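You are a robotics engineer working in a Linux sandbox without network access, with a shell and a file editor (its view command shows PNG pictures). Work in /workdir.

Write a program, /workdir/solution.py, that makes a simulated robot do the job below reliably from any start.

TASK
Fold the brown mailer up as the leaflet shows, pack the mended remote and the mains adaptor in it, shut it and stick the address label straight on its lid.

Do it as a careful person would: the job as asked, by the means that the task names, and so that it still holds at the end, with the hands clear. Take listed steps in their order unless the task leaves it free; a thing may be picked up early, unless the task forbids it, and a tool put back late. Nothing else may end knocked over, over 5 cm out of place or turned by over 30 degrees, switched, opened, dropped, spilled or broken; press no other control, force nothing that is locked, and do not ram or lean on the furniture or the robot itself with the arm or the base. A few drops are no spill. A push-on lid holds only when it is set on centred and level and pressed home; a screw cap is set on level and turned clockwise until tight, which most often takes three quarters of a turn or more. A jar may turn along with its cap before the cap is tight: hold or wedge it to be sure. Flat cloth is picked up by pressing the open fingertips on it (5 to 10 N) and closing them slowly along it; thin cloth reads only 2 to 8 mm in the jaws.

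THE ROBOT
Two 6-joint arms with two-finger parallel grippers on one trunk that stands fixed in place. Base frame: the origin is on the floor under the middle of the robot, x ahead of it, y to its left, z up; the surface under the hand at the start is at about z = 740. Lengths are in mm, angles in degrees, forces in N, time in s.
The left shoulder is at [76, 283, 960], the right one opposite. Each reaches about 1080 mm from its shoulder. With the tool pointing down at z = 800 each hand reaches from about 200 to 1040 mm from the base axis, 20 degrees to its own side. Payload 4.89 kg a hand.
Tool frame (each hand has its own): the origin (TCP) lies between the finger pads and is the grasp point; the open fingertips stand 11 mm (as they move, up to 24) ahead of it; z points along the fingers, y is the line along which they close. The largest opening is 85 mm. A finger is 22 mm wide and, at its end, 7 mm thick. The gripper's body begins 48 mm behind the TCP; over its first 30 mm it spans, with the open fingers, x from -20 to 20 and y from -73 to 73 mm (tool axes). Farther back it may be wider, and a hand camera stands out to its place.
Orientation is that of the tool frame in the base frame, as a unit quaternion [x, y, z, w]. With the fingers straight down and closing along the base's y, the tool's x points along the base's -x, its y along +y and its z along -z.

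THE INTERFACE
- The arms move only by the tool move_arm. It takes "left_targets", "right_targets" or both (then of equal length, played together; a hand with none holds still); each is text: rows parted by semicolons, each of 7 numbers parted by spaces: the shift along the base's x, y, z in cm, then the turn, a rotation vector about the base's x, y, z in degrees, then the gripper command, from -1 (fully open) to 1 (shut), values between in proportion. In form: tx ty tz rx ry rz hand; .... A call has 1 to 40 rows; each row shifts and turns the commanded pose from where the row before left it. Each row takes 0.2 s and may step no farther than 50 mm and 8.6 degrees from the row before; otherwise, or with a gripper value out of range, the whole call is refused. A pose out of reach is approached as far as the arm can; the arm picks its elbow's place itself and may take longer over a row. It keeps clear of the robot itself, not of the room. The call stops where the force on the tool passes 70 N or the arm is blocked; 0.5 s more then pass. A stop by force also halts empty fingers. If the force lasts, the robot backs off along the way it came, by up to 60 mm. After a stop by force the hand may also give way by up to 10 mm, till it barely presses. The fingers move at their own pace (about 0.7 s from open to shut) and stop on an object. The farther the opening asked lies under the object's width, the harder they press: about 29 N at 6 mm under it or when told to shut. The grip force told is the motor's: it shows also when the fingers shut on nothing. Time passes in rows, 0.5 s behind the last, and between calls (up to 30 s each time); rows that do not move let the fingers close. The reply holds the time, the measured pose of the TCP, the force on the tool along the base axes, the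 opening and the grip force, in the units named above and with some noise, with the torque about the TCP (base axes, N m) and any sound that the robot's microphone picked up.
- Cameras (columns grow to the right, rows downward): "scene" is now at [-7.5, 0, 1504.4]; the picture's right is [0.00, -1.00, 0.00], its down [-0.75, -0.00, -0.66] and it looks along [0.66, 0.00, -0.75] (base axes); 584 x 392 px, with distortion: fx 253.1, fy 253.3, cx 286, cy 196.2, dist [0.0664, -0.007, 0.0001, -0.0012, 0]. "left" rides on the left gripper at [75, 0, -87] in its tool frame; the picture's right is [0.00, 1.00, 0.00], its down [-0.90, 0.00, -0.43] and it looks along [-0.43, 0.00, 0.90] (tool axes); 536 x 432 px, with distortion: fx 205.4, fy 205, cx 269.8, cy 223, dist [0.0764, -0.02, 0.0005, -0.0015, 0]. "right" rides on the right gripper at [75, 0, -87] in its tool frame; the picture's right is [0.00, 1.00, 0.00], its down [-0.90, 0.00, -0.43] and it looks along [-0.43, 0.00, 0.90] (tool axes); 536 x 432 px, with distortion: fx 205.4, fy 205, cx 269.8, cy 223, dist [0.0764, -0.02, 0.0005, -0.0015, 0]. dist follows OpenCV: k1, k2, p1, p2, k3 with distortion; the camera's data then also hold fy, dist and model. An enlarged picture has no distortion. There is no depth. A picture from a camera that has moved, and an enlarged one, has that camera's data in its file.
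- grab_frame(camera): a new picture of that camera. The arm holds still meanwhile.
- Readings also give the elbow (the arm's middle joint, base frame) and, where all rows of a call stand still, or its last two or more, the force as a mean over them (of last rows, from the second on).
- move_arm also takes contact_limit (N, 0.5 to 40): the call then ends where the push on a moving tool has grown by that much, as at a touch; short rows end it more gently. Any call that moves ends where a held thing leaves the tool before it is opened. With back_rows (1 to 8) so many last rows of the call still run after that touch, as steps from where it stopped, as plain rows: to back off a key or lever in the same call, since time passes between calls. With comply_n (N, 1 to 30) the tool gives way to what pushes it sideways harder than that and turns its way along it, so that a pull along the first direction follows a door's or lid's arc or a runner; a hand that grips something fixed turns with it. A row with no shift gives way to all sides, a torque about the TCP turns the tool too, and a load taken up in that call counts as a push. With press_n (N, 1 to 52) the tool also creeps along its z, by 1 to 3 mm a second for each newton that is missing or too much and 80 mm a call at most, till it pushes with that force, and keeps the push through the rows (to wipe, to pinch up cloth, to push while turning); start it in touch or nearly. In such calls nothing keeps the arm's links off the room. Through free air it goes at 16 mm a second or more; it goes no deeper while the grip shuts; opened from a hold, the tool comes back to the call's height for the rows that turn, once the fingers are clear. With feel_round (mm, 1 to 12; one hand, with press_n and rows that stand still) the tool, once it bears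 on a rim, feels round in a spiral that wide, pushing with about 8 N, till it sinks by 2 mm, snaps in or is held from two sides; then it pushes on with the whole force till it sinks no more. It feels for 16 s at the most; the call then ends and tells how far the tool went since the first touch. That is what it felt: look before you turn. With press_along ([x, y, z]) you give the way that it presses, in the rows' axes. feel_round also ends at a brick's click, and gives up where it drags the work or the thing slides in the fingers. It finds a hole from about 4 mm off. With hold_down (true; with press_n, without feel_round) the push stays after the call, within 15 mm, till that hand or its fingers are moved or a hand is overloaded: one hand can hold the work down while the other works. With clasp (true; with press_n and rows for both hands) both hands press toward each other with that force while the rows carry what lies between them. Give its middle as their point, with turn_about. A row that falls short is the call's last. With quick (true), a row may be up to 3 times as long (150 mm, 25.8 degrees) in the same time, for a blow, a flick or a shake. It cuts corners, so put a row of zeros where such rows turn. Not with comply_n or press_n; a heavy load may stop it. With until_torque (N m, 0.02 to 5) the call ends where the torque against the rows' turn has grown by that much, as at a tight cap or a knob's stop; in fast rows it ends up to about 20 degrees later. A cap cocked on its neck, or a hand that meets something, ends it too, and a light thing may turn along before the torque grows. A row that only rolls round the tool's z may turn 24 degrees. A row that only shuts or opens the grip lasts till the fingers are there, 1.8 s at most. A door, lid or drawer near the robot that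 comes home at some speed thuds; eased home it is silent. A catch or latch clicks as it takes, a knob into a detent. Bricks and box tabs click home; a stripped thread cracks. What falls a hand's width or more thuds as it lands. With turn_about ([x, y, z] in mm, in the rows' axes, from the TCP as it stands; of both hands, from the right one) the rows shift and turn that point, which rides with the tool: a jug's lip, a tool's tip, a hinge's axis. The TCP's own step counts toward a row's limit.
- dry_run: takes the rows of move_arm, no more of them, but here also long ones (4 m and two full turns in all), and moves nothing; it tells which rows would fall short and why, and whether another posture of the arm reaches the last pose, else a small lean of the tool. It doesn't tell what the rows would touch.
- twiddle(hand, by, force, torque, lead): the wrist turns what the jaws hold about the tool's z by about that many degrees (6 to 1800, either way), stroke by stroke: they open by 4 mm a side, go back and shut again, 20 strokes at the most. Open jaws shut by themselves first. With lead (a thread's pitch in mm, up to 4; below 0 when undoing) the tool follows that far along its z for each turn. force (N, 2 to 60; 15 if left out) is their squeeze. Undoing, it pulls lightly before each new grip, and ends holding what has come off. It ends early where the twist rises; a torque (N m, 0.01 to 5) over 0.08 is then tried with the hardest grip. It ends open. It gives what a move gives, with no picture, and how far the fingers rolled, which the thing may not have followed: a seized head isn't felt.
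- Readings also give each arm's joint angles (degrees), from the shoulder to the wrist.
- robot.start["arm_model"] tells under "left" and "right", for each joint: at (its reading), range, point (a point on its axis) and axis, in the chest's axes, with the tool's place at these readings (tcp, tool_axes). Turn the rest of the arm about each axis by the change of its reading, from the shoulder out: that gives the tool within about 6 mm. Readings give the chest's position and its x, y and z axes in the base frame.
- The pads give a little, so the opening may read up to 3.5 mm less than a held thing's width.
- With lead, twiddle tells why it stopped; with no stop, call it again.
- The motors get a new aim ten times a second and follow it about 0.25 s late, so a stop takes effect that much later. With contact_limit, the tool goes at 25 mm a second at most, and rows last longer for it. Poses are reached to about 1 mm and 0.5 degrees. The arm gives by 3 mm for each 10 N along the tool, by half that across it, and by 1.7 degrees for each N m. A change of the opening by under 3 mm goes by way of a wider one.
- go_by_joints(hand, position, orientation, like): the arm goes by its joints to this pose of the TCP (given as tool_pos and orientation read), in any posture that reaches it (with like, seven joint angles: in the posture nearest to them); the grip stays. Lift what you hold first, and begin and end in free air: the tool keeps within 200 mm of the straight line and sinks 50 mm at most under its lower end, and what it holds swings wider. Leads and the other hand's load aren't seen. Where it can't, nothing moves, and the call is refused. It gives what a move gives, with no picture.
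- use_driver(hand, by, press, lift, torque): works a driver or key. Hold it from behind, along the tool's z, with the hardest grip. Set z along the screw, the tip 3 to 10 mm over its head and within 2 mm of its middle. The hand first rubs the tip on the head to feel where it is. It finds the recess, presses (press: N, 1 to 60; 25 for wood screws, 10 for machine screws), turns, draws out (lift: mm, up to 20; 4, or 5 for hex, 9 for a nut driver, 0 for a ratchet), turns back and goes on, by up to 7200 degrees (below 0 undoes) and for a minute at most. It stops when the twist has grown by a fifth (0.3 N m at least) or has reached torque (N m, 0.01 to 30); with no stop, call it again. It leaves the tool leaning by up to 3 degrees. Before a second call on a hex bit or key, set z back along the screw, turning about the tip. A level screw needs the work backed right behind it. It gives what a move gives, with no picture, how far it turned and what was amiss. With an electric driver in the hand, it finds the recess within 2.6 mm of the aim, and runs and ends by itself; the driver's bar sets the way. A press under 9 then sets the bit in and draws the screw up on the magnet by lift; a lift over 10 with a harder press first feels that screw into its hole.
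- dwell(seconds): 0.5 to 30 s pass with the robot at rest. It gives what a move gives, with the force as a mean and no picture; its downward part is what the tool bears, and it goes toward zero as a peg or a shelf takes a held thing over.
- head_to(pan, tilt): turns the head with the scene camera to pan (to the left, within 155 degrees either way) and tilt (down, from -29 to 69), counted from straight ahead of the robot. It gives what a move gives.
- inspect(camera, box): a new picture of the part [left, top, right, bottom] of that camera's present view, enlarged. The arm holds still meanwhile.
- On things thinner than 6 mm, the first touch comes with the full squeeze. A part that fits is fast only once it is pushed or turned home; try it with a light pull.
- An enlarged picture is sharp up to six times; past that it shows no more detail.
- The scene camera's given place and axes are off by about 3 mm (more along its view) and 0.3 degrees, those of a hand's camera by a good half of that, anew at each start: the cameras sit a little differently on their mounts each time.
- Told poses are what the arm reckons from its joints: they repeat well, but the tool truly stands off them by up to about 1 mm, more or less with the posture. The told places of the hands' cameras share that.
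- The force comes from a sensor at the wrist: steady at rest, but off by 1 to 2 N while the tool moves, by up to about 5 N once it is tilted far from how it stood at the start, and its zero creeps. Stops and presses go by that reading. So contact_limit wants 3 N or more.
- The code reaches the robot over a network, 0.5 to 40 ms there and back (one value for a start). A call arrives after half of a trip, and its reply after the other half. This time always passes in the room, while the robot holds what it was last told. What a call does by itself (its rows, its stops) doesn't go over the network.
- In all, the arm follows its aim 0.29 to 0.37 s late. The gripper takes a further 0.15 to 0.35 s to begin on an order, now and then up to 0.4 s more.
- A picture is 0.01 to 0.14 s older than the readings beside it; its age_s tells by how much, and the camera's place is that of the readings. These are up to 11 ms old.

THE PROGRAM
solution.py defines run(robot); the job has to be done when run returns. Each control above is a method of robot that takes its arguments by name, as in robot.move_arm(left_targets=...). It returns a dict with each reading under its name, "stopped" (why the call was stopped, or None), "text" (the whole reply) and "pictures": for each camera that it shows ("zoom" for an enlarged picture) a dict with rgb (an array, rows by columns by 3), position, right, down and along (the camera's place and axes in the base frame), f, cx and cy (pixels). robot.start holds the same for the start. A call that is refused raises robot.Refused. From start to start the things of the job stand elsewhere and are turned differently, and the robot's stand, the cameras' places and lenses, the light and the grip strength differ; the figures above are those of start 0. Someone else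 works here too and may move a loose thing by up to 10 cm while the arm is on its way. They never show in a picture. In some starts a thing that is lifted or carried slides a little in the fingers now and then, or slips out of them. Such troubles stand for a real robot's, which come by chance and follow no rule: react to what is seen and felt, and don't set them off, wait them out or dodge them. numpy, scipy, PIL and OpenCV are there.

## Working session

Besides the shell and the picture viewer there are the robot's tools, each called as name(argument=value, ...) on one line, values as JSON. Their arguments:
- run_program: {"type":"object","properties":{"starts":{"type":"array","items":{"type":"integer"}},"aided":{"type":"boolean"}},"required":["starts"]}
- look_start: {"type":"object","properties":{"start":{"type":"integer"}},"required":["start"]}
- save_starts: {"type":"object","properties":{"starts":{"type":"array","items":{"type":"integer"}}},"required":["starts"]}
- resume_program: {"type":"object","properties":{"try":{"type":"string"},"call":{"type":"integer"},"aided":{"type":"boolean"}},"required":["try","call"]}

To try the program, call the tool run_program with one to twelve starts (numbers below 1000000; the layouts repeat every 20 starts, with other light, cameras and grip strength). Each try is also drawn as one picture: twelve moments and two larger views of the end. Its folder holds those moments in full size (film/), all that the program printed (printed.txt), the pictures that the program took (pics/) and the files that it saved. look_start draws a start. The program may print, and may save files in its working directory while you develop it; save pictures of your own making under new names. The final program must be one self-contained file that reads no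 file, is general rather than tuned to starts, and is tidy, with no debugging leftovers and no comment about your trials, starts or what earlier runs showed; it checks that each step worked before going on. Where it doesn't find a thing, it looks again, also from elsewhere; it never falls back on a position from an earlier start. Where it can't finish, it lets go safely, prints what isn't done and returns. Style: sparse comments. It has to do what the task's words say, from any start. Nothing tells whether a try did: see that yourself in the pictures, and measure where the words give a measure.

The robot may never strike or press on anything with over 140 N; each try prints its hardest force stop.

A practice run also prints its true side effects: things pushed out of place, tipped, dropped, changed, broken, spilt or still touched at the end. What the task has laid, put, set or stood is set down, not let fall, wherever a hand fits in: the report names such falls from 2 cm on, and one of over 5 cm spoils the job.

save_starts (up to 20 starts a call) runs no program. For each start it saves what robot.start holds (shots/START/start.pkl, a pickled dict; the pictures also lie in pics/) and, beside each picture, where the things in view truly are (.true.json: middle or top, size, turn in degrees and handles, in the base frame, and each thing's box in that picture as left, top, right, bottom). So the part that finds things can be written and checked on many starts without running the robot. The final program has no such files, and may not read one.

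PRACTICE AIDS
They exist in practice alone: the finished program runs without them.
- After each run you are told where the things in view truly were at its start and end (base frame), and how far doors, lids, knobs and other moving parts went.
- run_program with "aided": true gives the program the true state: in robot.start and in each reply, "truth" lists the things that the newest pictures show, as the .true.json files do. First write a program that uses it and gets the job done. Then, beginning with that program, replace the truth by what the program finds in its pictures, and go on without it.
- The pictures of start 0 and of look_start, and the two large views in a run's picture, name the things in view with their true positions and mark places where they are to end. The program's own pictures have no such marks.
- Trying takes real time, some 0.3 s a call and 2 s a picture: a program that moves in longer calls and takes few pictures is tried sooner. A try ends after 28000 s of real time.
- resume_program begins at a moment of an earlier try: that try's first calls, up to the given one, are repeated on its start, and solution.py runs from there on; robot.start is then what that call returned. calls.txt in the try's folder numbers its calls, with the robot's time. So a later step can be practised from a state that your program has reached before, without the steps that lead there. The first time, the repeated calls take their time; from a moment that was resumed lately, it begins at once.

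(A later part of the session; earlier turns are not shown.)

```bash
cd /workdir/dev; cat core.py
```

```text
import contextlib
import itertools
import math
import re

import cv2
import numpy as np
from scipy.spatial import KDTree
from scipy.spatial.transform import Rotation

HANDS = ('left', 'right')
HAND, SIDE = {-1: 'left', 1: 'right'}, {'left': -1, 'right': 1}
SHOULDER = {'left': np.array([60.0, 420.0, 960.0]), 'right': np.array([60.0, -420.0, 960.0])}
UP = np.array([0.0, 0.0, 1.0])
DOWN = np.diag([-1.0, 1.0, -1.0])


class Slip(Exception):
    """A step went wrong and may be tried again."""


class Balk(Slip):
    """An arm could not take a pose."""


class Trouble(Exception):
    """The job cannot go on."""


def vec(*a):
    return np.array(a, float)


def unit(v):
    return np.asarray(v, float) / np.linalg.norm(v)


def sin(a):
    return np.sin(np.radians(a))


def cos(a):
    return np.cos(np.radians(a))


def wrap(a, period=360.0):
    return (a + period / 2) % period - period / 2


def between(stops, step):
    """The stops, filled in with points no farther apart than step."""
    return np.vstack([stops[:1], *(np.linspace(a, b, 2 + int(math.dist(a, b) / step))[1:] for a, b in zip(stops, stops[1:]))])


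def turn(x=0.0, y=0.0, z=0.0):
    return Rotation.from_rotvec([x, y, z], degrees=True).as_matrix()


def rotvec(R):
    return Rotation.from_matrix(R).as_rotvec(degrees=True)


def attitude(lean_x=0.0, lean_y=0.0, twist=0.0):
    """Tool axes for a hand whose body leans towards +x and +y. At twist 0 its camera is on the -x side."""
    return turn(-lean_y, lean_x) @ turn(z=twist) @ DOWN


def leans(hand, pose):
    """The arguments of attitude that give this pose, with the twist inside the wrist's range."""
    body = -pose.R[:, 2]
    side = math.hypot(body[0], body[1])
    lean = body[:2] / max(side, 1e-9) * math.degrees(math.atan2(side, body[2]))
    middle = math.degrees(heading(hand, pose)[0][0])
    return vec(*lean, middle + wrap(-rotvec(attitude(*lean).T @ pose.R)[2] - middle))


def heading(hand, pose):
    """Which way the plane of the arm points, and how far the wrist is from the shoulder."""
    dx, dy, _ = np.split(pose.p - 242 * pose.R[..., 2] - SHOULDER[hand], 3, -1)
    span = np.maximum(np.hypot(dx, dy), 135)
    return np.arctan2(dy, dx) - SIDE[hand] * np.arcsin(134 / span), span


def tip_reach(gap):
    """How far the fingertips stand ahead of the TCP."""
    return math.sqrt(57.15 ** 2 - (max(gap, 0.0) / 2 - 5.2) ** 2) - 32.9


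class Pose:
    def __init__(self, p, R, gap):
        self.p, self.R, self.gap = np.asarray(p, float), R, gap

    def shifted(self, d):
        return Pose(self.p + d, self.R, self.gap)

    def opened(self, gap):
        return Pose(self.p, self.R, gap)

    def row(self, to):
        grip = np.clip(1 - to.gap / 42.5, -1, 1)
        return ' '.join('%.4f' % v for v in (*(to.p - self.p) / 10, *rotvec(to.R @ self.R.T), grip))


class Frame:
    """A place on the table with a heading."""

    def __init__(self, x, y, z, yaw):
        self.o, self.yaw = vec(x, y, z), yaw
        self.R = vec((cos(yaw), -sin(yaw), 0), (sin(yaw), cos(yaw), 0), UP)

    def at(self, p):
        return self.o + np.asarray(p, float) @ self.R.T

    def local(self, p):
        return (np.asarray(p, float) - self.o) @ self.R

    def pose(self, p, R, gap=0.0, x=0.0, y=0.0, z=0.0):
        """The pose that puts the point (x, y, z), counted from between the fingertips, at p."""
        R = self.R @ R
        return Pose(self.at(p) - R @ vec(x, y, z + tip_reach(gap)), R, gap)

    def carry(self, pose):
        return Pose(self.at(pose.p), self.R @ pose.R, pose.gap)

    def moved(self, u, v, yaw=0.0):
        return Frame(*self.at((u, v, 0)), self.yaw + yaw)

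    def toward(self, other, share):
        return Frame(*self.o + (other.o - self.o) * share, self.yaw + wrap(other.yaw - self.yaw) * share)

    def offset(self, other, lever=200.0, period=360.0):
        return np.linalg.norm(self.o - other.o) + lever * abs(math.radians(wrap(self.yaw - other.yaw, period)))


HERE = Frame(0, 0, 0, 0)


def stack(poses):
    return Pose([pose.p for pose in poses], np.array([pose.R for pose in poses]), max(pose.gap for pose in poses))


HAND_BALLS = vec((0, 45, -60, 24), (0, -45, -60, 24), (0, 0, -70, 30), (0, 0, -112, 40), (0, 0, -150, 42), (0, 0, -195, 44),
                 (0, 0, -242, 48), (0, 0, -268, 44), (82, 0, -98, 25), (50, 0, -105, 22), (-33, 0, -102, 25))
WRIST = 10


def dot(a, b):
    return (a * b).sum(-1, keepdims=True)


def balls(hand, pose):
    """The hand and its arm as rows of x, y, z, radius, and the room left to itself and its joints' limits. Takes stacks of poses too."""
    side, base, wrist = SIDE[hand], SHOULDER[hand], pose.p - 242 * pose.R[..., 2]
    pan, span = heading(hand, pose)
    ahead = np.cos(pan) * (1, 0, 0) + np.sin(pan) * (0, 1, 0)
    across = side * np.cross(UP, ahead)
    link = side * np.cross(pose.R[..., 2], across)
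    bend = np.sqrt(dot(link, link)) + 1e-9
    link = link / bend
    knuckle = wrist - 100 * link
    x, z = dot(knuckle - base, ahead), dot(knuckle - base, UP)
    reach = np.hypot(x, z)
    near = np.clip(reach, 40, 816)
    rise = np.arctan2(z, x) + np.arccos((425 ** 2 + near ** 2 - 392 ** 2) / (850 * near))
    elbow = base + 425 * (ahead * np.cos(rise) + UP * np.sin(rise))
    pitch = 90 + np.degrees(np.arccos((near ** 2 - 425 ** 2 - 392 ** 2) / (850 * 392)) - rise + np.arctan2(dot(link, UP), dot(link, ahead)))
    roll = np.degrees(np.arccos(np.clip(-dot(pose.R[..., 0], link), -1, 1)))
    room = np.min([span - 180, reach - 155, 812 - reach, 4 * (271 - pitch), 4 * (172 - roll), 300 * (bend - 0.25)], 0)[..., 0]

    local = np.vstack([[(0, k * (pose.gap / 2 + y), z, r) for k in (-1, 1) for y, z, r in ((3, 9, 14), (12, -20, 20))], HAND_BALLS])
    parts = [(wrist - k * link, 46) for k in (50, 100, 125)] + [(knuckle - k * across, 50) for k in (60, 127)]
    parts += [(p, 46) for p in np.linspace(knuckle - 127 * across, elbow + 7 * across, 7)]
    parts += [(p, 76) for p in np.linspace(elbow + 160 * across, base + 138 * across, 7)]
    centres = np.concatenate([pose.p[..., None, :] + local[:, :3] @ np.swapaxes(pose.R, -1, -2), np.stack([p for p, _ in parts], -2)], -2)
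    shape = np.concatenate([centres, 0 * centres[..., :1] + vec(*local[:, 3], *[r for _, r in parts])[:, None]], -1)
    return shape, np.minimum(room, spacing(shape[..., :18, :], shape[..., -4:, :]) - 7)


def spacing(a, b):
    a, b = a[..., :, None, :], b[..., None, :, :]
    return (np.linalg.norm(a[..., :3] - b[..., :3], axis=-1) - a[..., 3] - b[..., 3]).min((-1, -2))


def targets(poses):
    return {hand + '_targets': ';'.join(map(Pose.row, path, path[1:])) for hand, path in poses.items()}


class Arms:
    def __init__(self, robot):
        self.robot = robot
        self.reply, self.clicks, self.pinned = robot.start, 0, None
        self.aim, self.balked = {h: self.pose(h) for h in HANDS}, {h: [] for h in HANDS}

    def pose(self, hand):
        R = Rotation.from_quat(self.reply[hand + '_orientation']).as_matrix()
        return Pose(self.reply[hand + '_tool_pos'], R, self.gap(hand))

    def gap(self, hand):
        return min(85.0, self.reply[hand + '_finger_gap'])

    def tip(self, hand):
        now = self.pose(hand)
        return now.p + now.R[:, 2] * tip_reach(now.gap)

    def force(self, hand):
        return vec(*self.reply[hand + '_wrist_force'])

    def shapes(self):
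        return np.vstack([balls(h, self.pose(h))[0] for h in HANDS])

    def sync(self, hand):
        self.aim[hand] = self.pose(hand).opened(self.aim[hand].gap)

    def spread(self, paths, step):
        poses = {h: [self.aim[h]] for h in paths}
        for i in range(max(map(len, paths.values()))):
            legs = {h: np.array([(*e.p, *leans(h, e), e.gap) for e in (poses[h][-1], p[min(i, len(p) - 1)])]) for h, p in paths.items()}
            n = math.ceil(max(max(np.linalg.norm((b - a)[:3]) / step, (math.hypot(*(b - a)[3:5]) + abs(b - a)[5]) / min(8.4, 2.5 + step / 2), 1)
                              for a, b in legs.values()) - 1e-6)
            for h, (a, b) in legs.items():
                poses[h] += [Pose(x[:3], attitude(*x[3:6]), x[6]) for x in np.linspace(a, b, n + 1)[1:]]
        return poses

    def can(self, paths):
        """Whether the robot itself finds the paths within its reach."""
        poses = {h: [p[k] for k in np.linspace(0, len(p) - 1, min(len(p), 41), dtype=int)] for h, p in self.spread(paths, 40.0).items()}
        return 'fall short' not in self.robot.dry_run(**targets(poses))['text']

    def _play(self, paths, step, options):
        poses = self.spread(paths, step)
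        for k in range(0, max(map(len, poses.values())) - 1, 40):
            self.reply = self.robot.move_arm(**targets({h: p[k:k + 41] for h, p in poses.items()}), **options)
            self.clicks += self.reply.get('heard', '').count('click')
            stopped = self.reply['stopped'] or ' '.join('%s %s' % item for item in self.reply.items() if 'out of reach' in item[0])
            if stopped:
                row = re.search(r'row (\d+)', stopped)
                done = k + (int(row.group(1)) if row else 1)
                for h, p in poses.items():
                    self.aim[h] = self.pose(h).opened(p[done].gap)
                return stopped, {h: p[done:] for h, p in poses.items()}
        self.aim.update({h: p[-1] for h, p in poses.items()})
        return None, None

    def move(self, paths, step=40.0, **options):
        """Plays lists of poses, one list a hand, in step with each other. Returns why it stopped, if it did."""
        paths = {h: p if isinstance(p, list) else [p] for h, p in paths.items()}
        jolts = 0
        for _ in range(5):
            hand, newtons = self.pinned or (None, 0)
            if hand and hand not in paths and self.force(hand)[2] < newtons / 2:
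                self.sync(hand)
                self.pin(hand, newtons)
            stopped, paths = self._play(paths, step, options)
            jolted = bool(stopped) and '(%s hand): the force on the tool passed' % hand in stopped
            jolts += jolted
            if not (jolted and jolts == 1 or stopped and 'left the tool' in stopped):
                break
        if stopped and 'passed its limit' in stopped:
            raise Slip('a hand ran into something')
        if stopped and re.search('out of reach|blocked', stopped):
            for h in paths:
                self.balked[h] += [balls(h, self.pose(h))[0][WRIST, :3]] * (h + ' hand' in stopped)
            raise Balk('an arm could not get there')
        return stopped

    def settle(self, hand, goal, step=40.0):
        """Feels its way through free air to a pose and takes out what error is left."""
        if self.move({hand: goal}, step, contact_limit=7):
            raise Slip('something is in the way of the %s hand' % hand)
        if np.linalg.norm(self.pose(hand).p - goal.p) > 0.9:
            self.sync(hand)
            self.move({hand: goal})

    def touch(self, hand, goal, limit=4.0):
        return self.move({hand: goal}, 2.0, contact_limit=limit) is not None

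    def pin(self, hand, newtons):
        """Keeps a hand pressing down while the other one works. The press is taken up again if a jolt ends it."""
        self.pinned = None
        self.move({hand: [self.aim[hand]] * 4}, press_n=newtons, press_along=[0.0, 0.0, -1.0], hold_down=True)
        now, self.pinned = self.pose(hand), (hand, newtons)
        self.aim[hand] = Pose(now.p - 0.15 * newtons * (UP + now.R[:, 2] * now.R[2, 2]), self.aim[hand].R, self.aim[hand].gap)

    def grip(self, hand, gap):
        self.aim[hand] = self.aim[hand].opened(gap)
        self.move({hand: [self.aim[hand]] * 2})

    def wait(self, seconds):
        self.reply = self.robot.dwell(seconds=seconds)
        self.clicks += self.reply.get('heard', '').count('click')
```

```bash
cd /workdir/dev; cat see.py find.py
```

```text
TABLE_Z, TABLE_DEPTH = 740.0, 560.0
BRIGHT, WARM, YELLOW = np.eye(3)
CARD = BRIGHT + 4 * YELLOW


class View:
    """A picture as maps of brightness, warmth and yellowness; NaN where the arms are in the way."""

    def __init__(self, picture, arms, camera='scene', mount=np.zeros(6)):
        self.told = vec(*picture['position']), vec(picture['right'], picture['down'], picture['along'])
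        self.camera = camera
        self.remount(mount)
        self.focal = vec(picture['f'], picture.get('fy', picture['f']))
        self.middle = vec(picture['cx'], picture['cy'])
        self.lens = vec(*picture.get('dist', (0, 0, 0, 0, 0)))
        r, g, b = np.log(picture['rgb'].astype(np.float32) + 4).transpose(2, 0, 1)
        self.maps = np.dstack([g, cv2.GaussianBlur(r - b, (0, 0), 0.7), cv2.GaussianBlur(2 * g - r - b, (0, 0), 0.9)])
        flat = (np.dstack(np.meshgrid(*map(np.arange, g.shape[::-1]))) - self.middle) / self.focal
        flat = cv2.undistortPoints(flat.reshape(-1, 1, 2), np.eye(3), self.lens).reshape(flat.shape)
        rays = np.dstack([flat, np.ones(g.shape)]) @ self.axes
        rays /= np.linalg.norm(rays, axis=-1, keepdims=True)
        for *centre, radius in arms:
            off = centre - self.eye
            if off @ off > 70 ** 2:
                self.maps[rays @ off > math.sqrt(max(0, off @ off - (radius * 1.1 + 6) ** 2))] = np.nan

    def remount(self, mount):
        """Corrects the told place by a shift and a turn in the camera's own axes."""
        eye, axes = self.told
        self.mount, self.eye, self.axes = mount, eye + mount[:3] @ axes, turn(*mount[3:]).T @ axes

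    def pixels(self, points):
        d = (points - self.eye) @ self.axes.T
        flat = d[..., :2] / np.maximum(d[..., 2:], 1.0)
        x, y = np.moveaxis(flat * np.minimum(1, 1.75 / (np.linalg.norm(flat, axis=-1, keepdims=True) + 1e-9)), -1, 0)
        k1, k2, p1, p2, k3 = self.lens
        r = x * x + y * y
        s = 1 + r * (k1 + r * (k2 + r * k3))
        return np.stack([x * s + 2 * p1 * x * y + p2 * (r + 2 * x * x),
                         y * s + 2 * p2 * x * y + p1 * (r + 2 * y * y)], -1) * self.focal + self.middle

    def sample(self, pixels):
        return cv2.remap(self.maps, pixels.astype(np.float32), None, cv2.INTER_LINEAR, borderValue=(np.nan,) * 3)

    def read(self, points):
        """The maps at a 2D array of points."""
        return self.sample(self.pixels(points))

    def onto(self, points, z):
        """Where the lines of sight through the points meet a level plane."""
        rays = points - self.eye
        return self.eye + rays * ((z - self.eye[2]) / np.minimum(rays[..., 2:], -1.0))


class Chart:
    """A grid of square cells on the table."""

    def __init__(self, frame, low, high, cell):
        self.frame, self.low, self.cell = frame, vec(*low), cell
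        self.u, self.v = np.meshgrid(np.arange(low[0], high[0], cell), np.arange(low[1], high[1], cell))

    def points(self, height=0.0):
        return self.frame.at(np.dstack([self.u, self.v, self.u * 0 + height]))

    def cells(self, points):
        return (self.frame.local(points)[..., :2] - self.low) / self.cell

    def fill(self, polygons, grow=0.0):
        mask = np.zeros(self.u.shape, np.uint8)
        for polygon in polygons:
            cv2.fillPoly(mask, [np.round(self.cells(polygon) * 16).astype(np.int32)], 1, shift=4)
        return self.distance(mask) <= grow if grow else mask > 0

    def distance(self, mask):
        return np.minimum(cv2.distanceTransform((mask == 0).astype(np.uint8), cv2.DIST_L2, 5), 999) * self.cell

    def pick(self, grid, points):
        at = np.round(self.cells(points)).astype(int)
        return grid[np.clip(at[..., 1], 0, grid.shape[0] - 1), np.clip(at[..., 0], 0, grid.shape[1] - 1)]


def find_table(views):
    """The table's front left corner, from the corner that its warm wood makes with the cold wall behind it."""
    chart = Chart(Frame(550, 0, TABLE_Z, 0), (-900, -900), (900, 900), 4.0)
    warmth = [view.read(chart.points()) @ WARM for view in views]
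    middle = (chart.u.shape[0] - 1) / 2

    def best(yaw):
        spin = cv2.getRotationMatrix2D((middle, middle), yaw, 1)
        score = 0
        for w in warmth:
            w = cv2.warpAffine(w, spin, w.shape, borderValue=np.nan)
            back, end = (np.clip(np.nan_to_num(np.roll(w, k, axis) - np.roll(w, -k, axis)) - 0.3, 0, None) for k, axis in ((3, 0), (-3, 1)))
            score = score + np.sqrt(np.maximum(cv2.blur(back, (110, 1), anchor=(0, 0)) * cv2.blur(end, (1, 60), anchor=(0, 59)), 0))
        _, top, _, at = cv2.minMaxLoc(score)
        return top, yaw, (vec(*at) - middle) * chart.cell

    rough = max(map(best, np.arange(-180.0, 0.0, 2.0)), key=lambda found: found[0])[1]
    score, yaw, corner = max(map(best, rough + np.arange(-2, 2.1, 0.5)), key=lambda found: found[0])
    if score < 0.08:
        return None
    return Frame(*Frame(*chart.frame.o - (2, 2, 0), yaw).at((corner[0], corner[1] - TABLE_DEPTH, 0))[:2], TABLE_Z, yaw)


def rectangle(width, length, height=0.0, v=0.0):
    return vec((-1, -1, 0), (1, -1, 0), (1, 1, 0), (-1, 1, 0)) * (width / 2, length / 2, 0) + (0, v, height)


def block(width, length, height, v=0.0):
    foot, top = rectangle(width, length, 0, v), rectangle(width, length, height, v)
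    return [vec(foot[k - 1], foot[k], top[k], top[k - 1]) for k in range(4)] + [top]


def beads(polygon, step):
    """Points along a polygon's sides, the way each side runs, and its number."""
    found = []
    for k, (a, b) in enumerate(zip(polygon, np.roll(polygon, -1, 0))):
        n = max(1, round(np.linalg.norm(b - a) / step))
        found += [(a + (b - a) * (i + 0.5) / n, unit(b - a), k) for i in range(n)]
    return [np.array(column) for column in zip(*found)]


def search(views, chart, feature, points, normals, groups, yaws):
    """The place on the chart where the feature falls off across an outline, in its weakest group of points too."""
    slopes = []
    for view in views:
        slope = np.dstack(np.gradient(view.read(chart.points(points[:, 2].mean())) @ feature)[::-1])
        slopes.append(slope / np.sqrt(dot(slope, slope) + 0.08 ** 2))
    slope = np.nansum(slopes, 0) / np.maximum(np.isfinite(slopes).sum(0), 1)
    slope = cv2.GaussianBlur(slope.astype(np.float32), (0, 0), 1.0)
    half = int(np.linalg.norm(points[:, :2], axis=1).max() / chart.cell) + 2
    best = -np.inf, None
    for yaw in yaws:
        cells = np.round(points @ turn(z=-yaw) / chart.cell).astype(int) + half
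        scores = []
        for group in np.unique(groups):
            kernel, mine = np.zeros((2 * half + 1, 2 * half + 1, 2), np.float32), groups == group
            np.add.at(kernel, (cells[mine, 1], cells[mine, 0]), -(normals[mine] @ turn(z=-yaw))[:, :2] / mine.sum())
            scores.append(sum(cv2.filter2D(slope[..., k], -1, kernel[..., k], borderType=cv2.BORDER_CONSTANT) for k in (0, 1)))
        _, score, _, (i, j) = cv2.minMaxLoc(0.7 * np.min(scores, 0) + 0.3 * np.mean(scores, 0))
        if score > best[0]:
            best = score, Frame(*chart.frame.at((chart.u[j, i], chart.v[j, i], 0)), chart.frame.yaw + yaw)
    return best


def rim(view, frame, faces, chosen):
    """Points on the visible edges of the chosen faces, and their outward direction in the picture."""
    painted = np.full(2 * np.array(view.maps.shape[:2]), len(faces), np.uint8)
    lows = vec(*[face[:, 2].min() for face in faces], -np.inf)
    for k in sorted(range(len(faces)), key=lambda k: (k in chosen and lows[k] > 10, faces[k][:, 2].max())):
        outline = np.vstack([np.linspace(a, b, 5) for a, b in zip(faces[k], np.roll(faces[k], -1, 0))])
        cv2.fillPoly(painted, [np.round(view.pixels(frame.at(outline)) * 32).astype(np.int32)], k, shift=4)
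    found = []
    for k in chosen:
        points, along, _ = beads(faces[k], 6.0)
        at = view.pixels(frame.at(points))
        along = view.pixels(frame.at(points + along)) - at
        normals = along[:, ::-1] * (1, -1) / np.sqrt(dot(along, along) + 1e-9)
        normals *= np.sign(dot(normals, at - view.pixels(frame.at(faces[k].mean(0)))))
        inner, outer = (cv2.remap(painted, ((at + normals * d) * 2)[None].astype(np.float32), None, cv2.INTER_NEAREST, borderValue=len(faces))[0]
                        for d in (-1.2, 3.0))
        keep = np.isin(inner, chosen) & ~np.isin(outer, chosen) & (lows[outer] < lows[k] - 30)
        found.append((points[keep], normals[keep]))
    return [np.concatenate(column) for column in zip(*found)]


def edges(view, points, normals, feature, reach):
    """For the points in sight: how many mm off the feature's steepest fall lies, and how that depends on the point."""
    at = view.pixels(points)
    change = np.hstack([dot(view.pixels(points + move) - at, normals) for move in np.eye(3)])
    scale = np.hypot(change[:, 0], change[:, 1]) + 1e-9
    step = np.clip(reach * scale / 8, 0.3, None)
    ticks = np.arange(-12, 13)
    profile = view.sample(at[:, None] + normals[:, None] * (step[:, None] * ticks)[..., None]) @ feature
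    fall = profile[:, :-6] - profile[:, 6:] + 2 * (profile[:, 2:-4] - profile[:, 4:-2])
    seen = np.isfinite(fall).all(1) & (scale > 0.1)
    fall = np.nan_to_num(fall)
    top = np.argmax(fall[:, 1:-1] * (1 - 0.4 * (ticks[4:-4] / 8) ** 2), 1) + 1
    a, b, c = (fall[np.arange(len(top)), top + k] for k in (-1, 0, 1))
    off = (top - 9 + np.clip((c - a) / (2 * (2 * b - a - c) + 1e-6), -0.5, 0.5)) * step / scale
    return seen, off, change / scale[:, None], b, scale


class Fit:
    """Shifts and turns a frame till the edges of the chosen faces lie on edges in the pictures.
    With learn, the cameras' mounts are fitted too."""

    def __init__(self, views, frame, faces, chosen, feature, reaches=(12, 7, 4, 3), learn=False):
        self.frame, self.found = frame, np.zeros(0, bool)
        for reach in reaches:
            rows = [row for view in views for row in self.measure(view, faces, chosen, feature, reach, learn)]
            if not rows:
                break
            off, change, steep, scale = (np.concatenate(column) for column in zip(*rows))
            mounts = [next((v.mount for v in views if v.camera == hand), np.zeros(6)) * learn for hand in HANDS]
            prior = np.diag(vec(0.3, 0.3, 0.3, 3, *2 * [0.2, 0.2, 0.2, 20, 20, 20]))
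            trust = np.clip(steep / 0.25 - 0.4, 0, 1) * np.minimum(scale, 1.0) ** 2
            move = np.zeros(16)
            for width in reach * vec(1, 0.6, 0.4, 0.3, 0.3):
                weighted = change.T * trust / (1 + ((off - change @ move) / width) ** 2) ** 2
                move = np.linalg.solve(weighted @ change + prior, weighted @ off - prior @ vec(0, 0, 0, 0, *mounts[0], *mounts[1]))
            self.frame = Frame(*self.frame.o + (move[0], move[1], 0), self.frame.yaw + math.degrees(move[2] / 100))
            self.found = (steep > 0.15) & (np.abs(off - change @ move) < 1.5 + 1 / scale)
            for view in views if learn else ():
                view.remount(view.mount + move[4:].reshape(2, 6)[HANDS.index(view.camera)])

    def measure(self, view, faces, chosen, feature, reach, learn):
        points, normals = rim(view, self.frame, faces, chosen)
        if len(points):
            points = self.frame.at(points)
            seen, off, slope, steep, scale = edges(view, points, normals, feature, reach)
            camera = -np.hstack([slope @ view.axes.T, np.radians(np.cross(points - view.eye, slope) @ view.axes.T)]) * learn
            change = np.hstack([slope[:, :2], np.cross(points - self.frame.o, slope)[:, 2:] / 100, 1 / scale[:, None],
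                                *(camera * (view.camera == hand) for hand in HANDS)])
            yield off[seen], change[seen], steep[seen], scale[seen]

    def share(self):
        """How much of the edges in sight was found; NaN where too little is in sight."""
        return self.found.mean() if len(self.found) >= 12 else np.nan


PANELS = {'base': (None, None, rectangle(201.8, 118)[:, :2]),
          'front': ('base', (0, -1, 59), vec((-97.5, -59), (-97.5, -124), (97.5, -124), (97.5, -59))),
          'back': ('base', (0, 1, 59), vec((-97.5, 59), (97.5, 59), (97.5, 124), (-97.5, 124))),
          'lid': ('back', (0, 1, 124), rectangle(178.6, 114.5, v=181.25)[:, :2]),
          'flap': ('lid', (0, 1, 238.5), vec((-85, 238.5), (85, 238.5), (85, 275), (78.5, 290), (63, 296.5), (-63, 296.5), (-78.5, 290), (-85, 275)))}
for s in (-1, 1):
    PANELS['wing', s] = 'lid', (s, 0, 89.3), vec((89.3, 126), (100, 128), (110, 133), (125, 146), (145, 174), (145, 211), (89.3, 231)) * (s, 1)
    PANELS['wall', s] = 'base', (s, 0, 100.9), vec((100.9, -60.3), (165.8, -60.3), (165.8, 60.3), (100.9, 60.3)) * (s, 1)
    PANELS['top', s] = ('wall', s), (s, 0, 165.8), vec((164.3, -59), (174.1, -59), (174.1, 59), (164.3, 59)) * (s, 1)
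    PANELS['inner', s] = ('top', s), (s, 0, 172.6), vec((172.6, -56), (236, -53), (236, 53), (172.6, 56)) * (s, 1)
    for e in (-1, 1):
        PANELS['ear', s, e] = ('front', 'back')[e > 0], (s, 0, 97.4), vec((97.4, 62), (148, 62), (151.7, 66), (151.7, 106), (126.5, 120), (97.4, 122)) * (s, e)
NAMES = list(PANELS)


def mailer_faces(angles):
    """The upper sides of the mailer's panels, with its creases bent by these angles."""
    faces = []
    for name, (_, _, outline) in PANELS.items():
        face = np.column_stack([outline, np.zeros(len(outline))])
        while name != 'base':
            parent, (u, v, far), _ = PANELS[name]
            out = vec(u, v, 0)
            face = (face - out * far) @ turn(*np.cross(out, UP) * angles.get(name, 0)).T + out * far
            name = parent
        faces.append(face + UP * 3)
    return faces


def find_blank(views, table):
    """Looks for the flat mailer's outline all over the table."""
    chart = Chart(HERE, (-400, -400), (400, 400), 2.0)
    card = cv2.GaussianBlur(cv2.erode(np.float32(chart.fill(mailer_faces({}), 2)), np.ones((3, 3))), (0, 0), 1.5)
    j, i = max(cv2.findContours(np.uint8(card > 0.5), cv2.RETR_EXTERNAL, cv2.CHAIN_APPROX_NONE)[0], key=len)[::3, 0].T[::-1]
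    normals = -np.column_stack([*(slope[j, i] for slope in np.gradient(card)[::-1]), 0 * i])
    points = np.column_stack([chart.u[j, i], chart.v[j, i], 0 * i])
    return search(views, Chart(table, (-120, -120), (900, 620), 5.0), CARD, points, normals / np.sqrt(dot(normals, normals) + 1e-12), 0 * i,
                  np.arange(0, 360, 2.5))[1]


class Silhouette:
    """Tells card from wood by its colour, and matches the mailer's shape to that."""

    def __init__(self, views, table):
        self.views, self.chart = views, Chart(table, (0, 0), (850, 760), 2.5)
        yellows = [view.read(self.chart.points()) @ YELLOW for view in views]
        self.cards = [np.nan_to_num(np.clip((y - np.nanpercentile(y[self.chart.v < TABLE_DEPTH], 35) - 0.045) / 0.025, -1, 1)) for y in yellows]

    def score(self, frame, faces):
        return sum(card[self.chart.fill([view.onto(frame.at(face), TABLE_Z) for face in faces])].sum() for view, card in zip(self.views, self.cards))

    def place(self, frame, angles):
        faces = mailer_faces(angles)
        for step in (50, 25, 12, 6, 3):
            for _ in range(8):
                near = [frame] + [frame.moved(*step * k * way) for way in np.diag((1, 1, 0.3)) for k in (-1, 1)]
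                frame = max(near, key=lambda place: self.score(place, faces))
                if frame is near[0]:
                    break
        return frame

    def bends(self, frame, angles, loose):
        """The angles with those of the loose creases read anew. Creases that are about flat are left out."""
        def merit(read):
            return self.score(frame, mailer_faces(read)) - sum(min(100, 4 * abs(read.get(name, 0) - angles.get(name, 0))) for name in loose)

        trials = [range(-84, 92, 7) if name == 'lid' else range(0, 113, 7) for name in loose]
        best = max([angles] + [angles | dict(zip(loose, rough)) for rough in itertools.product(*(t[::3] for t in trials))], key=merit)
        for name, fine in zip(loose, trials):
            best = max((best | {name: a} for a in fine), key=merit)
        return {name: angle for name, angle in best.items() if name not in loose or abs(angle) > 10}


def find_block(views, table, size, feature, period=180):
    points, along, sides = beads(rectangle(*size), 4.0)
    inner = (np.abs(points[:, :2]) < vec(*size[:2]) / 2 - 6).any(1)
    chart = Chart(table, (-20, -60), (900, TABLE_DEPTH + 10), 4.0)
    return search(views, chart, feature, points[inner], np.cross(along, UP)[inner], sides[inner], np.arange(0, period, 4.0))


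def is_sure(name, angles):
    """Whether a panel's place is known well enough to fit: it lies flat, or a locked side holds it."""
    locked = [angles.get(('wall', s), 0) > 75 and angles.get(('inner', s)) == 90 for s in (-1, 1)]
    if all(locked) and name in ('front', 'back'):
        return True
    while name != 'base':
        if angles.get(name, 0) and not (name[0] in ('wall', 'top', 'inner') and locked[name[1] > 0]):
            return False
        name = PANELS[name][0]
    return True


def fit_item(views, guess, name):
    return Fit(views, guess, block(*ITEMS[name]), range(5), -WARM, (10, 7, 5, 4, 3))


def find_label(views, table):
    """The white square, turned so that its feeder lies behind it."""
    _, square = find_block(views, table, (92, 92, LABEL[0, 2]), BRIGHT, 90)
    behind = Chart(HERE, (-50, 55), (51, 91), 5.0).points(LABEL[0, 2])

    def warmth(place):
        values = vec(*[view.read(place.at(behind)) @ WARM for view in views])
        return np.nanmean(values) if np.isfinite(values).any() else np.inf

    fit = Fit(views, min((square.moved(0, 0, a) for a in (0, 90, 180, 270)), key=warmth), [LABEL], [0], BRIGHT, (6, 4, 3))
    return fit.frame if fit.share() > 0.75 else None
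```

```bash
cd /workdir/dev; cat plan.py
```

```text
ITEMS = {'remote': (42, 152, 16), 'adaptor': (43, 83, 23)}
LABEL, FEEDER = rectangle(92, 92, 75.2), (120, 118, 75, 36.7)
LID_TOP = 66.5
CAMERA = {-1: 0.0, 0: 90.0, 1: 180.0}


def stance(u, v, w, lean_u, lean_v, twist, gap=0.0):
    return HERE.pose((u, v, w), attitude(lean_u, lean_v, twist), gap)


def hull(points):
    corners = cv2.convexHull(np.vstack(points)[:, :2].astype(np.float32))[:, 0]
    return np.column_stack([corners, np.zeros(len(corners))])


class Stage:
    """A part of the job: the creases that it leaves bent, where it needs table under it, and the hands' outermost poses."""

    def __init__(self, name, angles, spots, pins, works, sides=(1,)):
        self.name, self.angles = name, angles
        self.spots = vec(*[(u * s, v, 0) for u, v in spots for s in sides], *rectangle(230, 160))
        flip = lambda s, u, v, w, lean_u, lean_v, twist, gap=0: stance(u * s, v, w, lean_u * s, lean_v, 90 + (twist - 90) * s, gap)
        self.pairs = [{HAND[-s]: flip(s, *pin), HAND[s]: flip(s, *work)} for s in sides for pin in pins for work in works]


def side_stage(s):
    works = [(142, -62, 35, 0, -5, -8, 55), (142, 62, 35, 0, 5, 188, 55), (58, -40, 35, 0, -5, 150), (58, 40, 35, 0, 5, 30),
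             (254, 0, 0, -2, 0, 180), (195, 0, 52, 20, 0, 180), (218, 0, 40, 45, 0, 90, 52), (110, 24, 27, 0, -42, 90, 17),
             (110, 24, 20, -16, -42, 90, 17)]
    angles = {('ear', s, -1): 88, ('ear', s, 1): 88, ('wall', s): 90, ('top', s): 90, ('inner', s): 90}
    return Stage(HAND[s] + ' side', angles, [(258, 0)], [(-30, 0, 7, -22, 0, 0)], works, (s,))


STAGES = [Stage('wings', {('wing', -1): 92, ('wing', 1): 92}, [(168, 192)], [(-15, 192, 7, -20, 0, 0)],
                [(164, 192, 0, -2, 0, 180), (150, 192, 0, 8, 0, 180)], (-1, 1)),
          Stage('tuck flap', {'flap': 53}, [(0, 319)], [(0, 315, 0, -22, -2, 90)], [(0, 145, 3, 22, 0, 90)]),
          Stage('back wall', {'back': 82, 'lid': -64}, [(0, 240)], [(-25, -15, 7, -15, -25, 90)],
                [(89, 172, 10, 0, 22, 90, 40), (89, 122, 50, 0, -60, 90), (89, 70, 114, 0, -58, 90), (89, 23, 68, 0, -26, 90)]),
          Stage('front wall', {'front': 85}, [(0, -75)], [(22, -143, 0, -15, 2, 90), (-35, -20, 20, -20, -12, 90), (-35, -135, 7, -20, -12, 90)], [(38, 20, 7, 22, 0, 180)]),
          side_stage(1), side_stage(-1),
          Stage('lid', {}, [], [(-107, -10, 67, -20, 0, 0)],
                [(89, 116, 130, 0, 20, 90, 40), (89, 0, 160, 0, -57, 90), (-10, 146, 193, 0, 10, 180, 60), (-10, -20, 110, 0, -15, 180, 60),
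                 (-10, -56, 68, 0, 15, 180, 85), (56, -58, 98, 0, -55, 0), (56, -5, 128, 0, -55, 0)])]


def angles_before(number):
    return {name: angle for stage in STAGES[:number] for name, angle in stage.angles.items()}


def footprint(number, spots=True):
    return hull(mailer_faces(angles_before(number)) + [STAGES[number].spots] * spots)


class Site:
    """The table, what stands on it, and what room that leaves."""

    def __init__(self, table, balked):
        self.table, self.balked, self.label, self.items = table, balked, None, {}
        self.chart = Chart(table, (-300, -300), (1100, 640), 4.0)
        self.top = (self.chart.u > 4) & (self.chart.v > 4) & (self.chart.v < TABLE_DEPTH - 8)
        self.inside = self.chart.distance(~self.top)
        self.tall = self.clutter = np.full(self.top.shape, 999.0)

    def map(self, views):
        """Charts what is neither wood, card nor a known thing. Large things count as tall."""
        known = [frame.at(face) for name, frame in self.items.items() for face in block(*ITEMS[name])]
        known += [self.label.at(face) for face in block(*FEEDER) + [LABEL]]
        cold = np.zeros(self.top.shape, np.uint8)
        for view in views:
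            warmth = view.read(self.chart.points()) @ WARM
            hidden = self.chart.fill([view.onto(face, TABLE_Z) for face in known], 18)
            cold |= (warmth < np.nanmedian(warmth[self.top]) - 0.25) & ~hidden & (self.inside > 16)
        cold = cv2.morphologyEx(cold, cv2.MORPH_OPEN, np.ones((2, 2)))
        cv2.drawContours(cold, cv2.findContours(cold, cv2.RETR_EXTERNAL, cv2.CHAIN_APPROX_SIMPLE)[0], -1, 1, -1)
        large = cv2.morphologyEx(cold, cv2.MORPH_OPEN, np.ones((21, 21)))
        self.tall = self.chart.distance(np.maximum.accumulate(cold & (self.chart.distance(large) < 25)))
        self.clutter = np.minimum(self.chart.distance(cold), self.tall)

    def to_feeder(self, points):
        if self.label is None:
            return np.full(points.shape[:-1], 999.0)
        return np.linalg.norm(np.maximum(np.abs(self.label.local(points) - (0, 25, 0)) - (60, 71, 76), 0), axis=-1)

    def room(self, hand, pose, feeder=True):
        """The arm's shape, and the least room that it has to its limits, to the robot and to the fixed things."""
        shape, room = balls(hand, pose)
        for wrist in self.balked[hand]:
            room = np.minimum(room, np.maximum(np.linalg.norm(shape[..., WRIST, :3] - wrist, axis=-1) - 20, 0))
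        centres, radius = shape[..., :-8, :3], shape[..., :-8, 3]
        x, y, z = np.moveaxis(centres, -1, 0)
        _, deep, high = np.moveaxis(self.table.local(centres), -1, 0)
        gaps = [np.hypot(np.maximum(x - 145, 0), np.maximum(z - 910, 0)), np.hypot(x + 20, y) - 80,
                TABLE_DEPTH + np.where(high + radius > 270, -15, 18) - deep, np.where(np.arange(x.shape[-1]) > 5, high, 999),
                np.hypot(self.chart.pick(self.tall, centres), np.maximum(high - 285, 0))] + [self.to_feeder(centres)] * feeder
        return shape, np.minimum(room, (np.min(gaps, 0) - radius).min(-1))

    def room_both(self, poses, lifts=(0,)):
        """The least room with either hand lifted by any of the lifts. That between the hands themselves is left to their poses."""
        lefts, rights = ([self.room(hand, poses[hand].shifted(UP * up)) for up in lifts] for hand in HANDS)
        gaps = [spacing(a[..., i:, :], b[..., j:, :]) - 8 for (a, _), (b, _) in itertools.product(lefts, rights) for i, j in ((15, 0), (0, 15))]
        return np.min(gaps + [room for _, room in lefts + rights], 0)

    def room_flat(self, outline):
        """The room between a flat outline and the fixed things."""
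        wall = TABLE_DEPTH + 18 - self.table.local(outline)[..., 1]
        return np.min([wall, self.chart.pick(self.clutter, outline), self.to_feeder(outline)], 0).min(-1)

    def margins(self, number, places):
        """How well each of the places suits a stage, in mm of room."""
        origins, turns = np.array([place.o for place in places]), np.array([place.R for place in places])
        put = lambda points: origins[:, None] + points @ turns.transpose(0, 2, 1)
        along, deep, _ = np.moveaxis(self.table.local(put(STAGES[number].spots)), -1, 0)
        least = np.minimum(np.min([along, deep, TABLE_DEPTH - deep], 0).min(-1) + 15, self.room_flat(put(beads(footprint(number, False), 20)[0])) - 4)
        for pair in STAGES[number].pairs:
            good = least > -10
            poses = {h: Pose(origins[good] + turns[good] @ p.p, turns[good] @ p.R, p.gap) for h, p in pair.items()}
            least[good] = np.minimum(least[good], self.room_both(poses, (0, 70)))
        return least

    def crowding(self, number, places):
        """For each place, how many of the items lie in the mailer's way."""
        outline = footprint(number)[:, :2].astype(np.float32)
        rims = [frame.at(beads(rectangle(*ITEMS[name][:2]), 30)[0]) for name, frame in self.items.items()]
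        return vec(*[sum(any(cv2.pointPolygonTest(outline, p, True) > -6 for p in place.local(points)[:, :2]) for points in rims) for place in places])

    def way(self, number, start, goal):
        """Places from start to goal, with the shift ahead of the turn or behind it if the fixed things call for that."""
        swing, shares = wrap(goal.yaw - start.yaw), np.linspace(0, 1, 3 + int(start.offset(goal, 300) / 25))
        ways = [[Frame(*start.o + (goal.o - start.o) * min(1, t * max(1, lead)), start.yaw + swing * min(1, t * max(1, 1 / lead))) for t in shares]
                for lead in (1, 2, 0.5, 5, 0.2)]
        outline = beads(footprint(number, False), 20)[0]
        return max(ways, key=lambda places: min(15, *(self.room_flat(place.at(outline)) for place in places[1:])))

    def chain(self, number, start):
        """Places for the stages from this one on, as few as will do: a list of (stages, way there)."""
        places = [self.table.moved(*p) for p in itertools.product(range(140, 480, 20), range(80, 400, 15), range(-60, 61, 10))]
        margins = np.array([self.margins(k, places) for k in range(number, len(STAGES))])
        chain = []
        while len(margins):
            least = np.minimum.accumulate(margins)
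            count = max(1, int((least.max(1) >= 13).sum()))
            score = np.minimum(least[count - 1], 35) - 0.03 * vec(*[start.offset(place) for place in places]) + 10 * (least[count - 1] >= 13)
            best = np.argsort(-score)[:30]
            goal = places[best[np.argmax(score[best] - 4 * self.crowding(number, [places[k] for k in best]))]]
            chain.append((range(number, number + count), self.way(number, start, goal)))
            number, start, margins = number + count, goal, margins[count:]
        return chain

    def swept(self, chain):
        moving = [place.at(footprint(stages[0], False)) for stages, places in chain for place in places]
        return self.chart.fill(moving + [places[-1].at(footprint(number)) for stages, places in chain for number in stages])

    def lies_in(self, name, zone):
        return self.chart.pick(self.chart.distance(zone), self.items[name].at(beads(rectangle(*ITEMS[name][:2]), 10)[0])).min() < 8

    def free(self, name, zone):
        """A chart of the room that an item has on the table, outside the zone."""
        others = self.chart.fill([frame.at(rectangle(*ITEMS[other][:2])) for other, frame in self.items.items() if other != name], 22)
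        return np.min([self.chart.distance(zone | others), self.inside + 8, self.clutter, self.to_feeder(self.chart.points()) - 15], 0)

    def spots(self, name, zone):
        """Free places for an item and the fingers beside it, the best first: roomy, well within reach, and near."""
        outline = np.vstack([beads(rectangle(*ITEMS[name][:2]), 20)[0], rectangle(66, 22)])
        places = [self.table.moved(*p) for p in itertools.product(range(30, 800, 15), range(30, 530, 15), range(0, 180, 15))]
        room = self.chart.pick(self.free(name, zone), np.array([place.at(outline) for place in places])).min(1)
        far = vec(*[min(math.dist(place.o[:2], SHOULDER[hand][:2]) for hand in HANDS) for place in places])
        score = np.minimum(room, 32) - 0.2 * np.maximum(far - 770, 0) - 0.015 * vec(*[self.items[name].offset(place, 40, 180) for place in places])
        return [places[k] for k in np.argsort(-score) if room[k] > 10]
```

```bash
cd /workdir/dev; sed -n 1,230p work.py
```

```text
GIVE = 0.25


class Grip:
    """A hand's hold on an item, across its width, with the tool pitched along its length."""

    def __init__(self, hand, name, pitch):
        self.hand, self.name, self.pitch, self.width = hand, name, pitch, ITEMS[name][0]

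    def pose(self, R, underside=(0, 0, 0)):
        height = {'remote': 3.5, 'adaptor': 11.0}[self.name] + 0.15 * abs(self.pitch)
        return HERE.pose(underside - R[:, 2] * height, R @ turn(y=self.pitch), self.width)


class Worker:
    """Finds the things, gets the hands about, and shifts things on the table."""

    def __init__(self, robot):
        self.robot, self.arms = robot, Arms(robot)
        self.mounts = {hand: np.zeros(6) for hand in HANDS}
        self.site = self.box = self.holder = self.load = None
        self.angles, self.loose = {}, ()

    def look(self, hands=HANDS):
        self.arms.wait(0.5)
        return [View(self.robot.grab_frame(camera=h)['pictures'][h], self.arms.shapes(), h, self.mounts[h]) for h in hands]

    def lookout(self, hand, place, height, twist=90.0):
        toward = unit(place.local(SHOULDER[hand])[:2])
        poses = [place.pose((0, 0, 0), attitude(*toward * lean, twist), z=height) for lean in range(0, 43, 6)]
        return poses[np.argmax(np.minimum(self.site.room(hand, stack(poses))[1], 20))]

    def look_over(self, point, apart, height, twists=(90.0, 90.0)):
        """Pictures from both hands, one on each side of a point on the table."""
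        middle = Frame(*point[:2], TABLE_Z, self.site.table.yaw)
        pairs = [{h: self.lookout(h, middle.moved(SIDE[h] * (apart / 2 + wide), 0), height, twist) for h, twist in zip(HANDS, twists)}
                 for wide in (0, 30, 60, 90, 120)]
        self.travel(max(pairs, key=lambda pair: min(self.site.room_both(pair), 15)))
        return self.look()

    def glance(self, point, height):
        """A picture of a point on the table from the nearer hand."""
        hand = min(HANDS, key=lambda h: math.dist(SHOULDER[h][:2], point[:2]))
        self.travel(self.alone(hand, self.lookout(hand, Frame(*point[:2], TABLE_Z, self.site.table.yaw), height)))
        return self.look([hand])

    def is_shut(self):
        return self.angles.get('lid', 0) > 70

    def is_open_box(self):
        return 'front' in self.angles and not self.is_shut()

    def fit_mailer(self, views, guess, **options):
        if self.is_shut():
            return Fit(views, guess, [rectangle(178.6, 114.5, LID_TOP, 2)], [0], CARD, **options)
        sure = [k for k, name in enumerate(NAMES) if is_sure(name, self.angles)]
        return Fit(views, guess, mailer_faces(self.angles), sure, CARD, **options)

    def spot_item(self, views, name):
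        width, length, height = ITEMS[name]
        _, guess = find_block(views, self.site.table, (width, length, 0.6 * height), -WARM)
        fit = fit_item(views, guess, name)
        return fit.frame if fit.share() > 0.6 else None

    def survey(self):
        table = find_table([View(self.robot.start['pictures']['scene'], self.arms.shapes())])
        for pan in (-30, 20, -55):
            if table is None:
                self.robot.head_to(pan=pan, tilt=45)
                table = find_table([View(self.robot.grab_frame(camera='scene')['pictures']['scene'], self.arms.shapes())])
        if table is None:
            raise Trouble('the table was not found')
        self.site = site = Site(table, self.arms.balked)
        for along, deep in ((410, 215), (340, 150), (470, 290)):
            self.rise(HANDS, 320)
            views = self.look_over(table.at((along, deep, 0)), 420, 380) + self.look_over(table.at((along - 20, deep, 0)), 260, 380, (0, 180))
            mailer = self.fit_mailer(views, find_blank(views, table), learn=True)
            if not mailer.share() > 0.75:
                continue
            self.box, self.mounts = mailer.frame, {view.camera: view.mount for view in views}
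            self.site = site = Site(find_table(views) or table, self.arms.balked)
            site.label, site.items = find_label(views, table), {name: self.spot_item(views, name) for name in ITEMS}
            if site.label and all(site.items.values()):
                return site.map(views)
            site.items = {}
        raise Trouble('the mailer, the remote, the adaptor and the label were not all found')

    def overview(self):
        """Finds the mailer afresh from above, reads how far the loose creases are bent, and returns the pictures."""
        table, middle = self.site.table, 100 if self.loose and 'back' not in (*self.angles, *self.loose) else 40
        for shift in ((0, 0, 0), (60, -70, 0), (-60, 70, 0)):
            views = self.look_over(self.box.at((0, middle, 0)) + table.R @ shift, 260, 300)
            shape, guess = Silhouette(views, table), self.box
            for _ in range(3):
                angles, last = shape.bends(guess, self.angles, self.loose), guess
                guess = shape.place(last, angles)
                if guess.offset(last) < 10:
                    break
            self.angles = angles
            fit = max((self.fit_mailer(views, place) for place in (self.box, guess)), key=lambda fit: fit.found.sum())
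            if fit.share() > 0.7:
                self.box = fit.frame
                return views
        raise Trouble('the mailer was not found again')

    def fix(self, hands=HANDS):
        """Corrects the mailer's place from where the hands are, if they see enough of it."""
        fit = self.fit_mailer(self.look(hands), self.box, reaches=(7, 4, 3))
        if np.isnan(fit.share()):
            return
        if fit.share() < 0.5 or fit.frame.offset(self.box, 100) > 14:
            raise Slip('the mailer is not where it was')
        self.box = fit.frame

    def seek(self, name):
        """Finds an item afresh, first where it was last."""
        last, table = self.site.items[name], self.site.table
        for point in (last.o, *table.at(((200, 150, 0), (200, 380, 0), (400, 300, 0), (600, 150, 0), (650, 300, 0)))):
            found = self.spot_item(self.glance(point, 300), name)
            if found:
                self.site.items[name] = found
                return found
        raise Trouble('the %s was not found again' % name)

    def safe(self):
        return max(90.0, 25 + max(face[:, 2].max() for face in mailer_faces(self.angles)))

    def over(self, pose, height):
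        tip = pose.p[2] + pose.R[2, 2] * tip_reach(pose.gap)
        return pose.shifted(UP * max(0.0, TABLE_Z + height - tip))

    def rise(self, hands, height):
        arms = self.arms
        if self.holder and self.holder[0] in hands:
            self.let_up()
        paths = {h: self.over(arms.aim[h], height) for h in hands}
        paths = {h: pose for h, pose in paths.items() if pose.p[2] > arms.aim[h].p[2] + 1}
        try:
            if paths:
                arms.move(paths)
        except Balk:
            for h, pose in paths.items():
                with contextlib.suppress(Balk):
                    arms.move({h: pose})
        for h in paths:
            arms.sync(h)

    def aside(self, hand, other):
        """A resting pose, clear of the other hand's pose."""
        outward = -SIDE[hand]
        poses = [Frame(*SHOULDER[hand][:2], TABLE_Z, outward * a).pose((380, 0, 320), attitude()) for a in range(0, 61, 12)]
        shapes, room = self.site.room(hand, stack(poses))
        return poses[np.argmax(2 * np.minimum(room, 25) + np.minimum(spacing(shapes, balls(HAND[outward], other)[0]), 170) / 4)]

    def alone(self, hand, pose):
        other = HAND[-SIDE[hand]]
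        return {hand: pose, other: self.aside(other, pose)}

    def room_along(self, paths):
        poses = self.arms.spread({h: paths.get(h, [self.arms.aim[h]]) for h in HANDS}, 30.0)
        (a, left), (b, right) = (self.site.room(h, stack(poses[h])) for h in HANDS)
        return np.min([left, right, spacing(a, b) - 8], 0)

    def travel(self, goals, height=None):
        """Brings the hands over their goals, above the things on the table and past each other."""
        arms, height = self.arms, height or self.safe()
        self.rise(goals, height)
        goals = {h: self.over(goal, height) for h, goal in goals.items()}
        ways = {}
        for h, goal in goals.items():
            now, rest = arms.aim[h], self.aside(h, arms.aim[HAND[-SIDE[h]]]).opened(goal.gap)
            ways[h] = [[goal]], [[goal, goal], [now, goal], [rest, goal], [self.over(now, 320), self.over(goal, 320)]]
        routes = [dict(zip(goals, paths)) for k in (0, 1) for paths in itertools.product(*(ways[h][k] for h in goals))]
        routes = [{h: path + [goals[h]] * (path[-1] is not goals[h]) for h, path in route.items()} for route in routes]
        best = -np.inf, None
        for route in routes:
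            room = self.room_along(route)
            lack = room.min() - min(15, room[0] - 3, room[-1] - 3)
            if lack > best[0] and not arms.can(route):
                lack = min(lack, 0) - 25
            best = max(best, (lack, route), key=lambda pair: pair[0])
            if lack >= 0:
                break
        if best[0] < -35:
            raise Trouble('the hands have no way past each other')
        if arms.move(best[1]):
            raise Slip('a hand was stopped on its way')

    def hold(self, hand, pose, newtons, brace=(0, 0)):
        """Pins the card down with a fingertip, braced against the push to come."""
        arms = self.arms
        arms.settle(hand, pose.shifted(UP * 8), 10)
        zero = arms.force(hand)
        arms.move({hand: pose.shifted(-UP * 1.5)}, 5)
        self.holder = hand, arms.tip(hand)
        self.bear(hand, UP * newtons - self.box.R @ vec(*brace, 0), (0.7, 1), zero)
        if (arms.force(hand) - zero)[2] < newtons / 3:
            raise Slip('the finger found no card to hold')
        arms.pin(hand, newtons)
        self.follow()

    def bear(self, hand, force, shares, zero):
        """Leans on what the hand touches till it is pushed back with this force."""
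        arms = self.arms
        for share in shares:
            miss = force * share - (arms.force(hand) - zero)
            arms.move({hand: arms.aim[hand].shifted(-miss * GIVE * (1, 1, 1.3))}, 3)

    def let_up(self):
        hand, self.holder, self.arms.pinned = self.holder[0], None, None
        self.arms.move({hand: self.arms.aim[hand].shifted(UP * 22)}, 6)
        self.arms.sync(hand)

    def follow(self):
        """The card moves with the finger that holds it down."""
        hand, was = self.holder
        now = self.arms.tip(hand)
        self.box.o[:2] += (now - was)[:2]
        self.holder = hand, now

    def pinch(self, hand, what):
        self.arms.grip(hand, 0)
        if not 1.5 < self.arms.gap(hand) < 8:
            raise Slip('the fingers missed the ' + what)

    def let_go(self, hand, gap, back):
        self.arms.grip(hand, gap)
        self.arms.move({hand: self.arms.aim[hand].shifted(-self.arms.aim[hand].R[:, 2] * back)}, 15)
```

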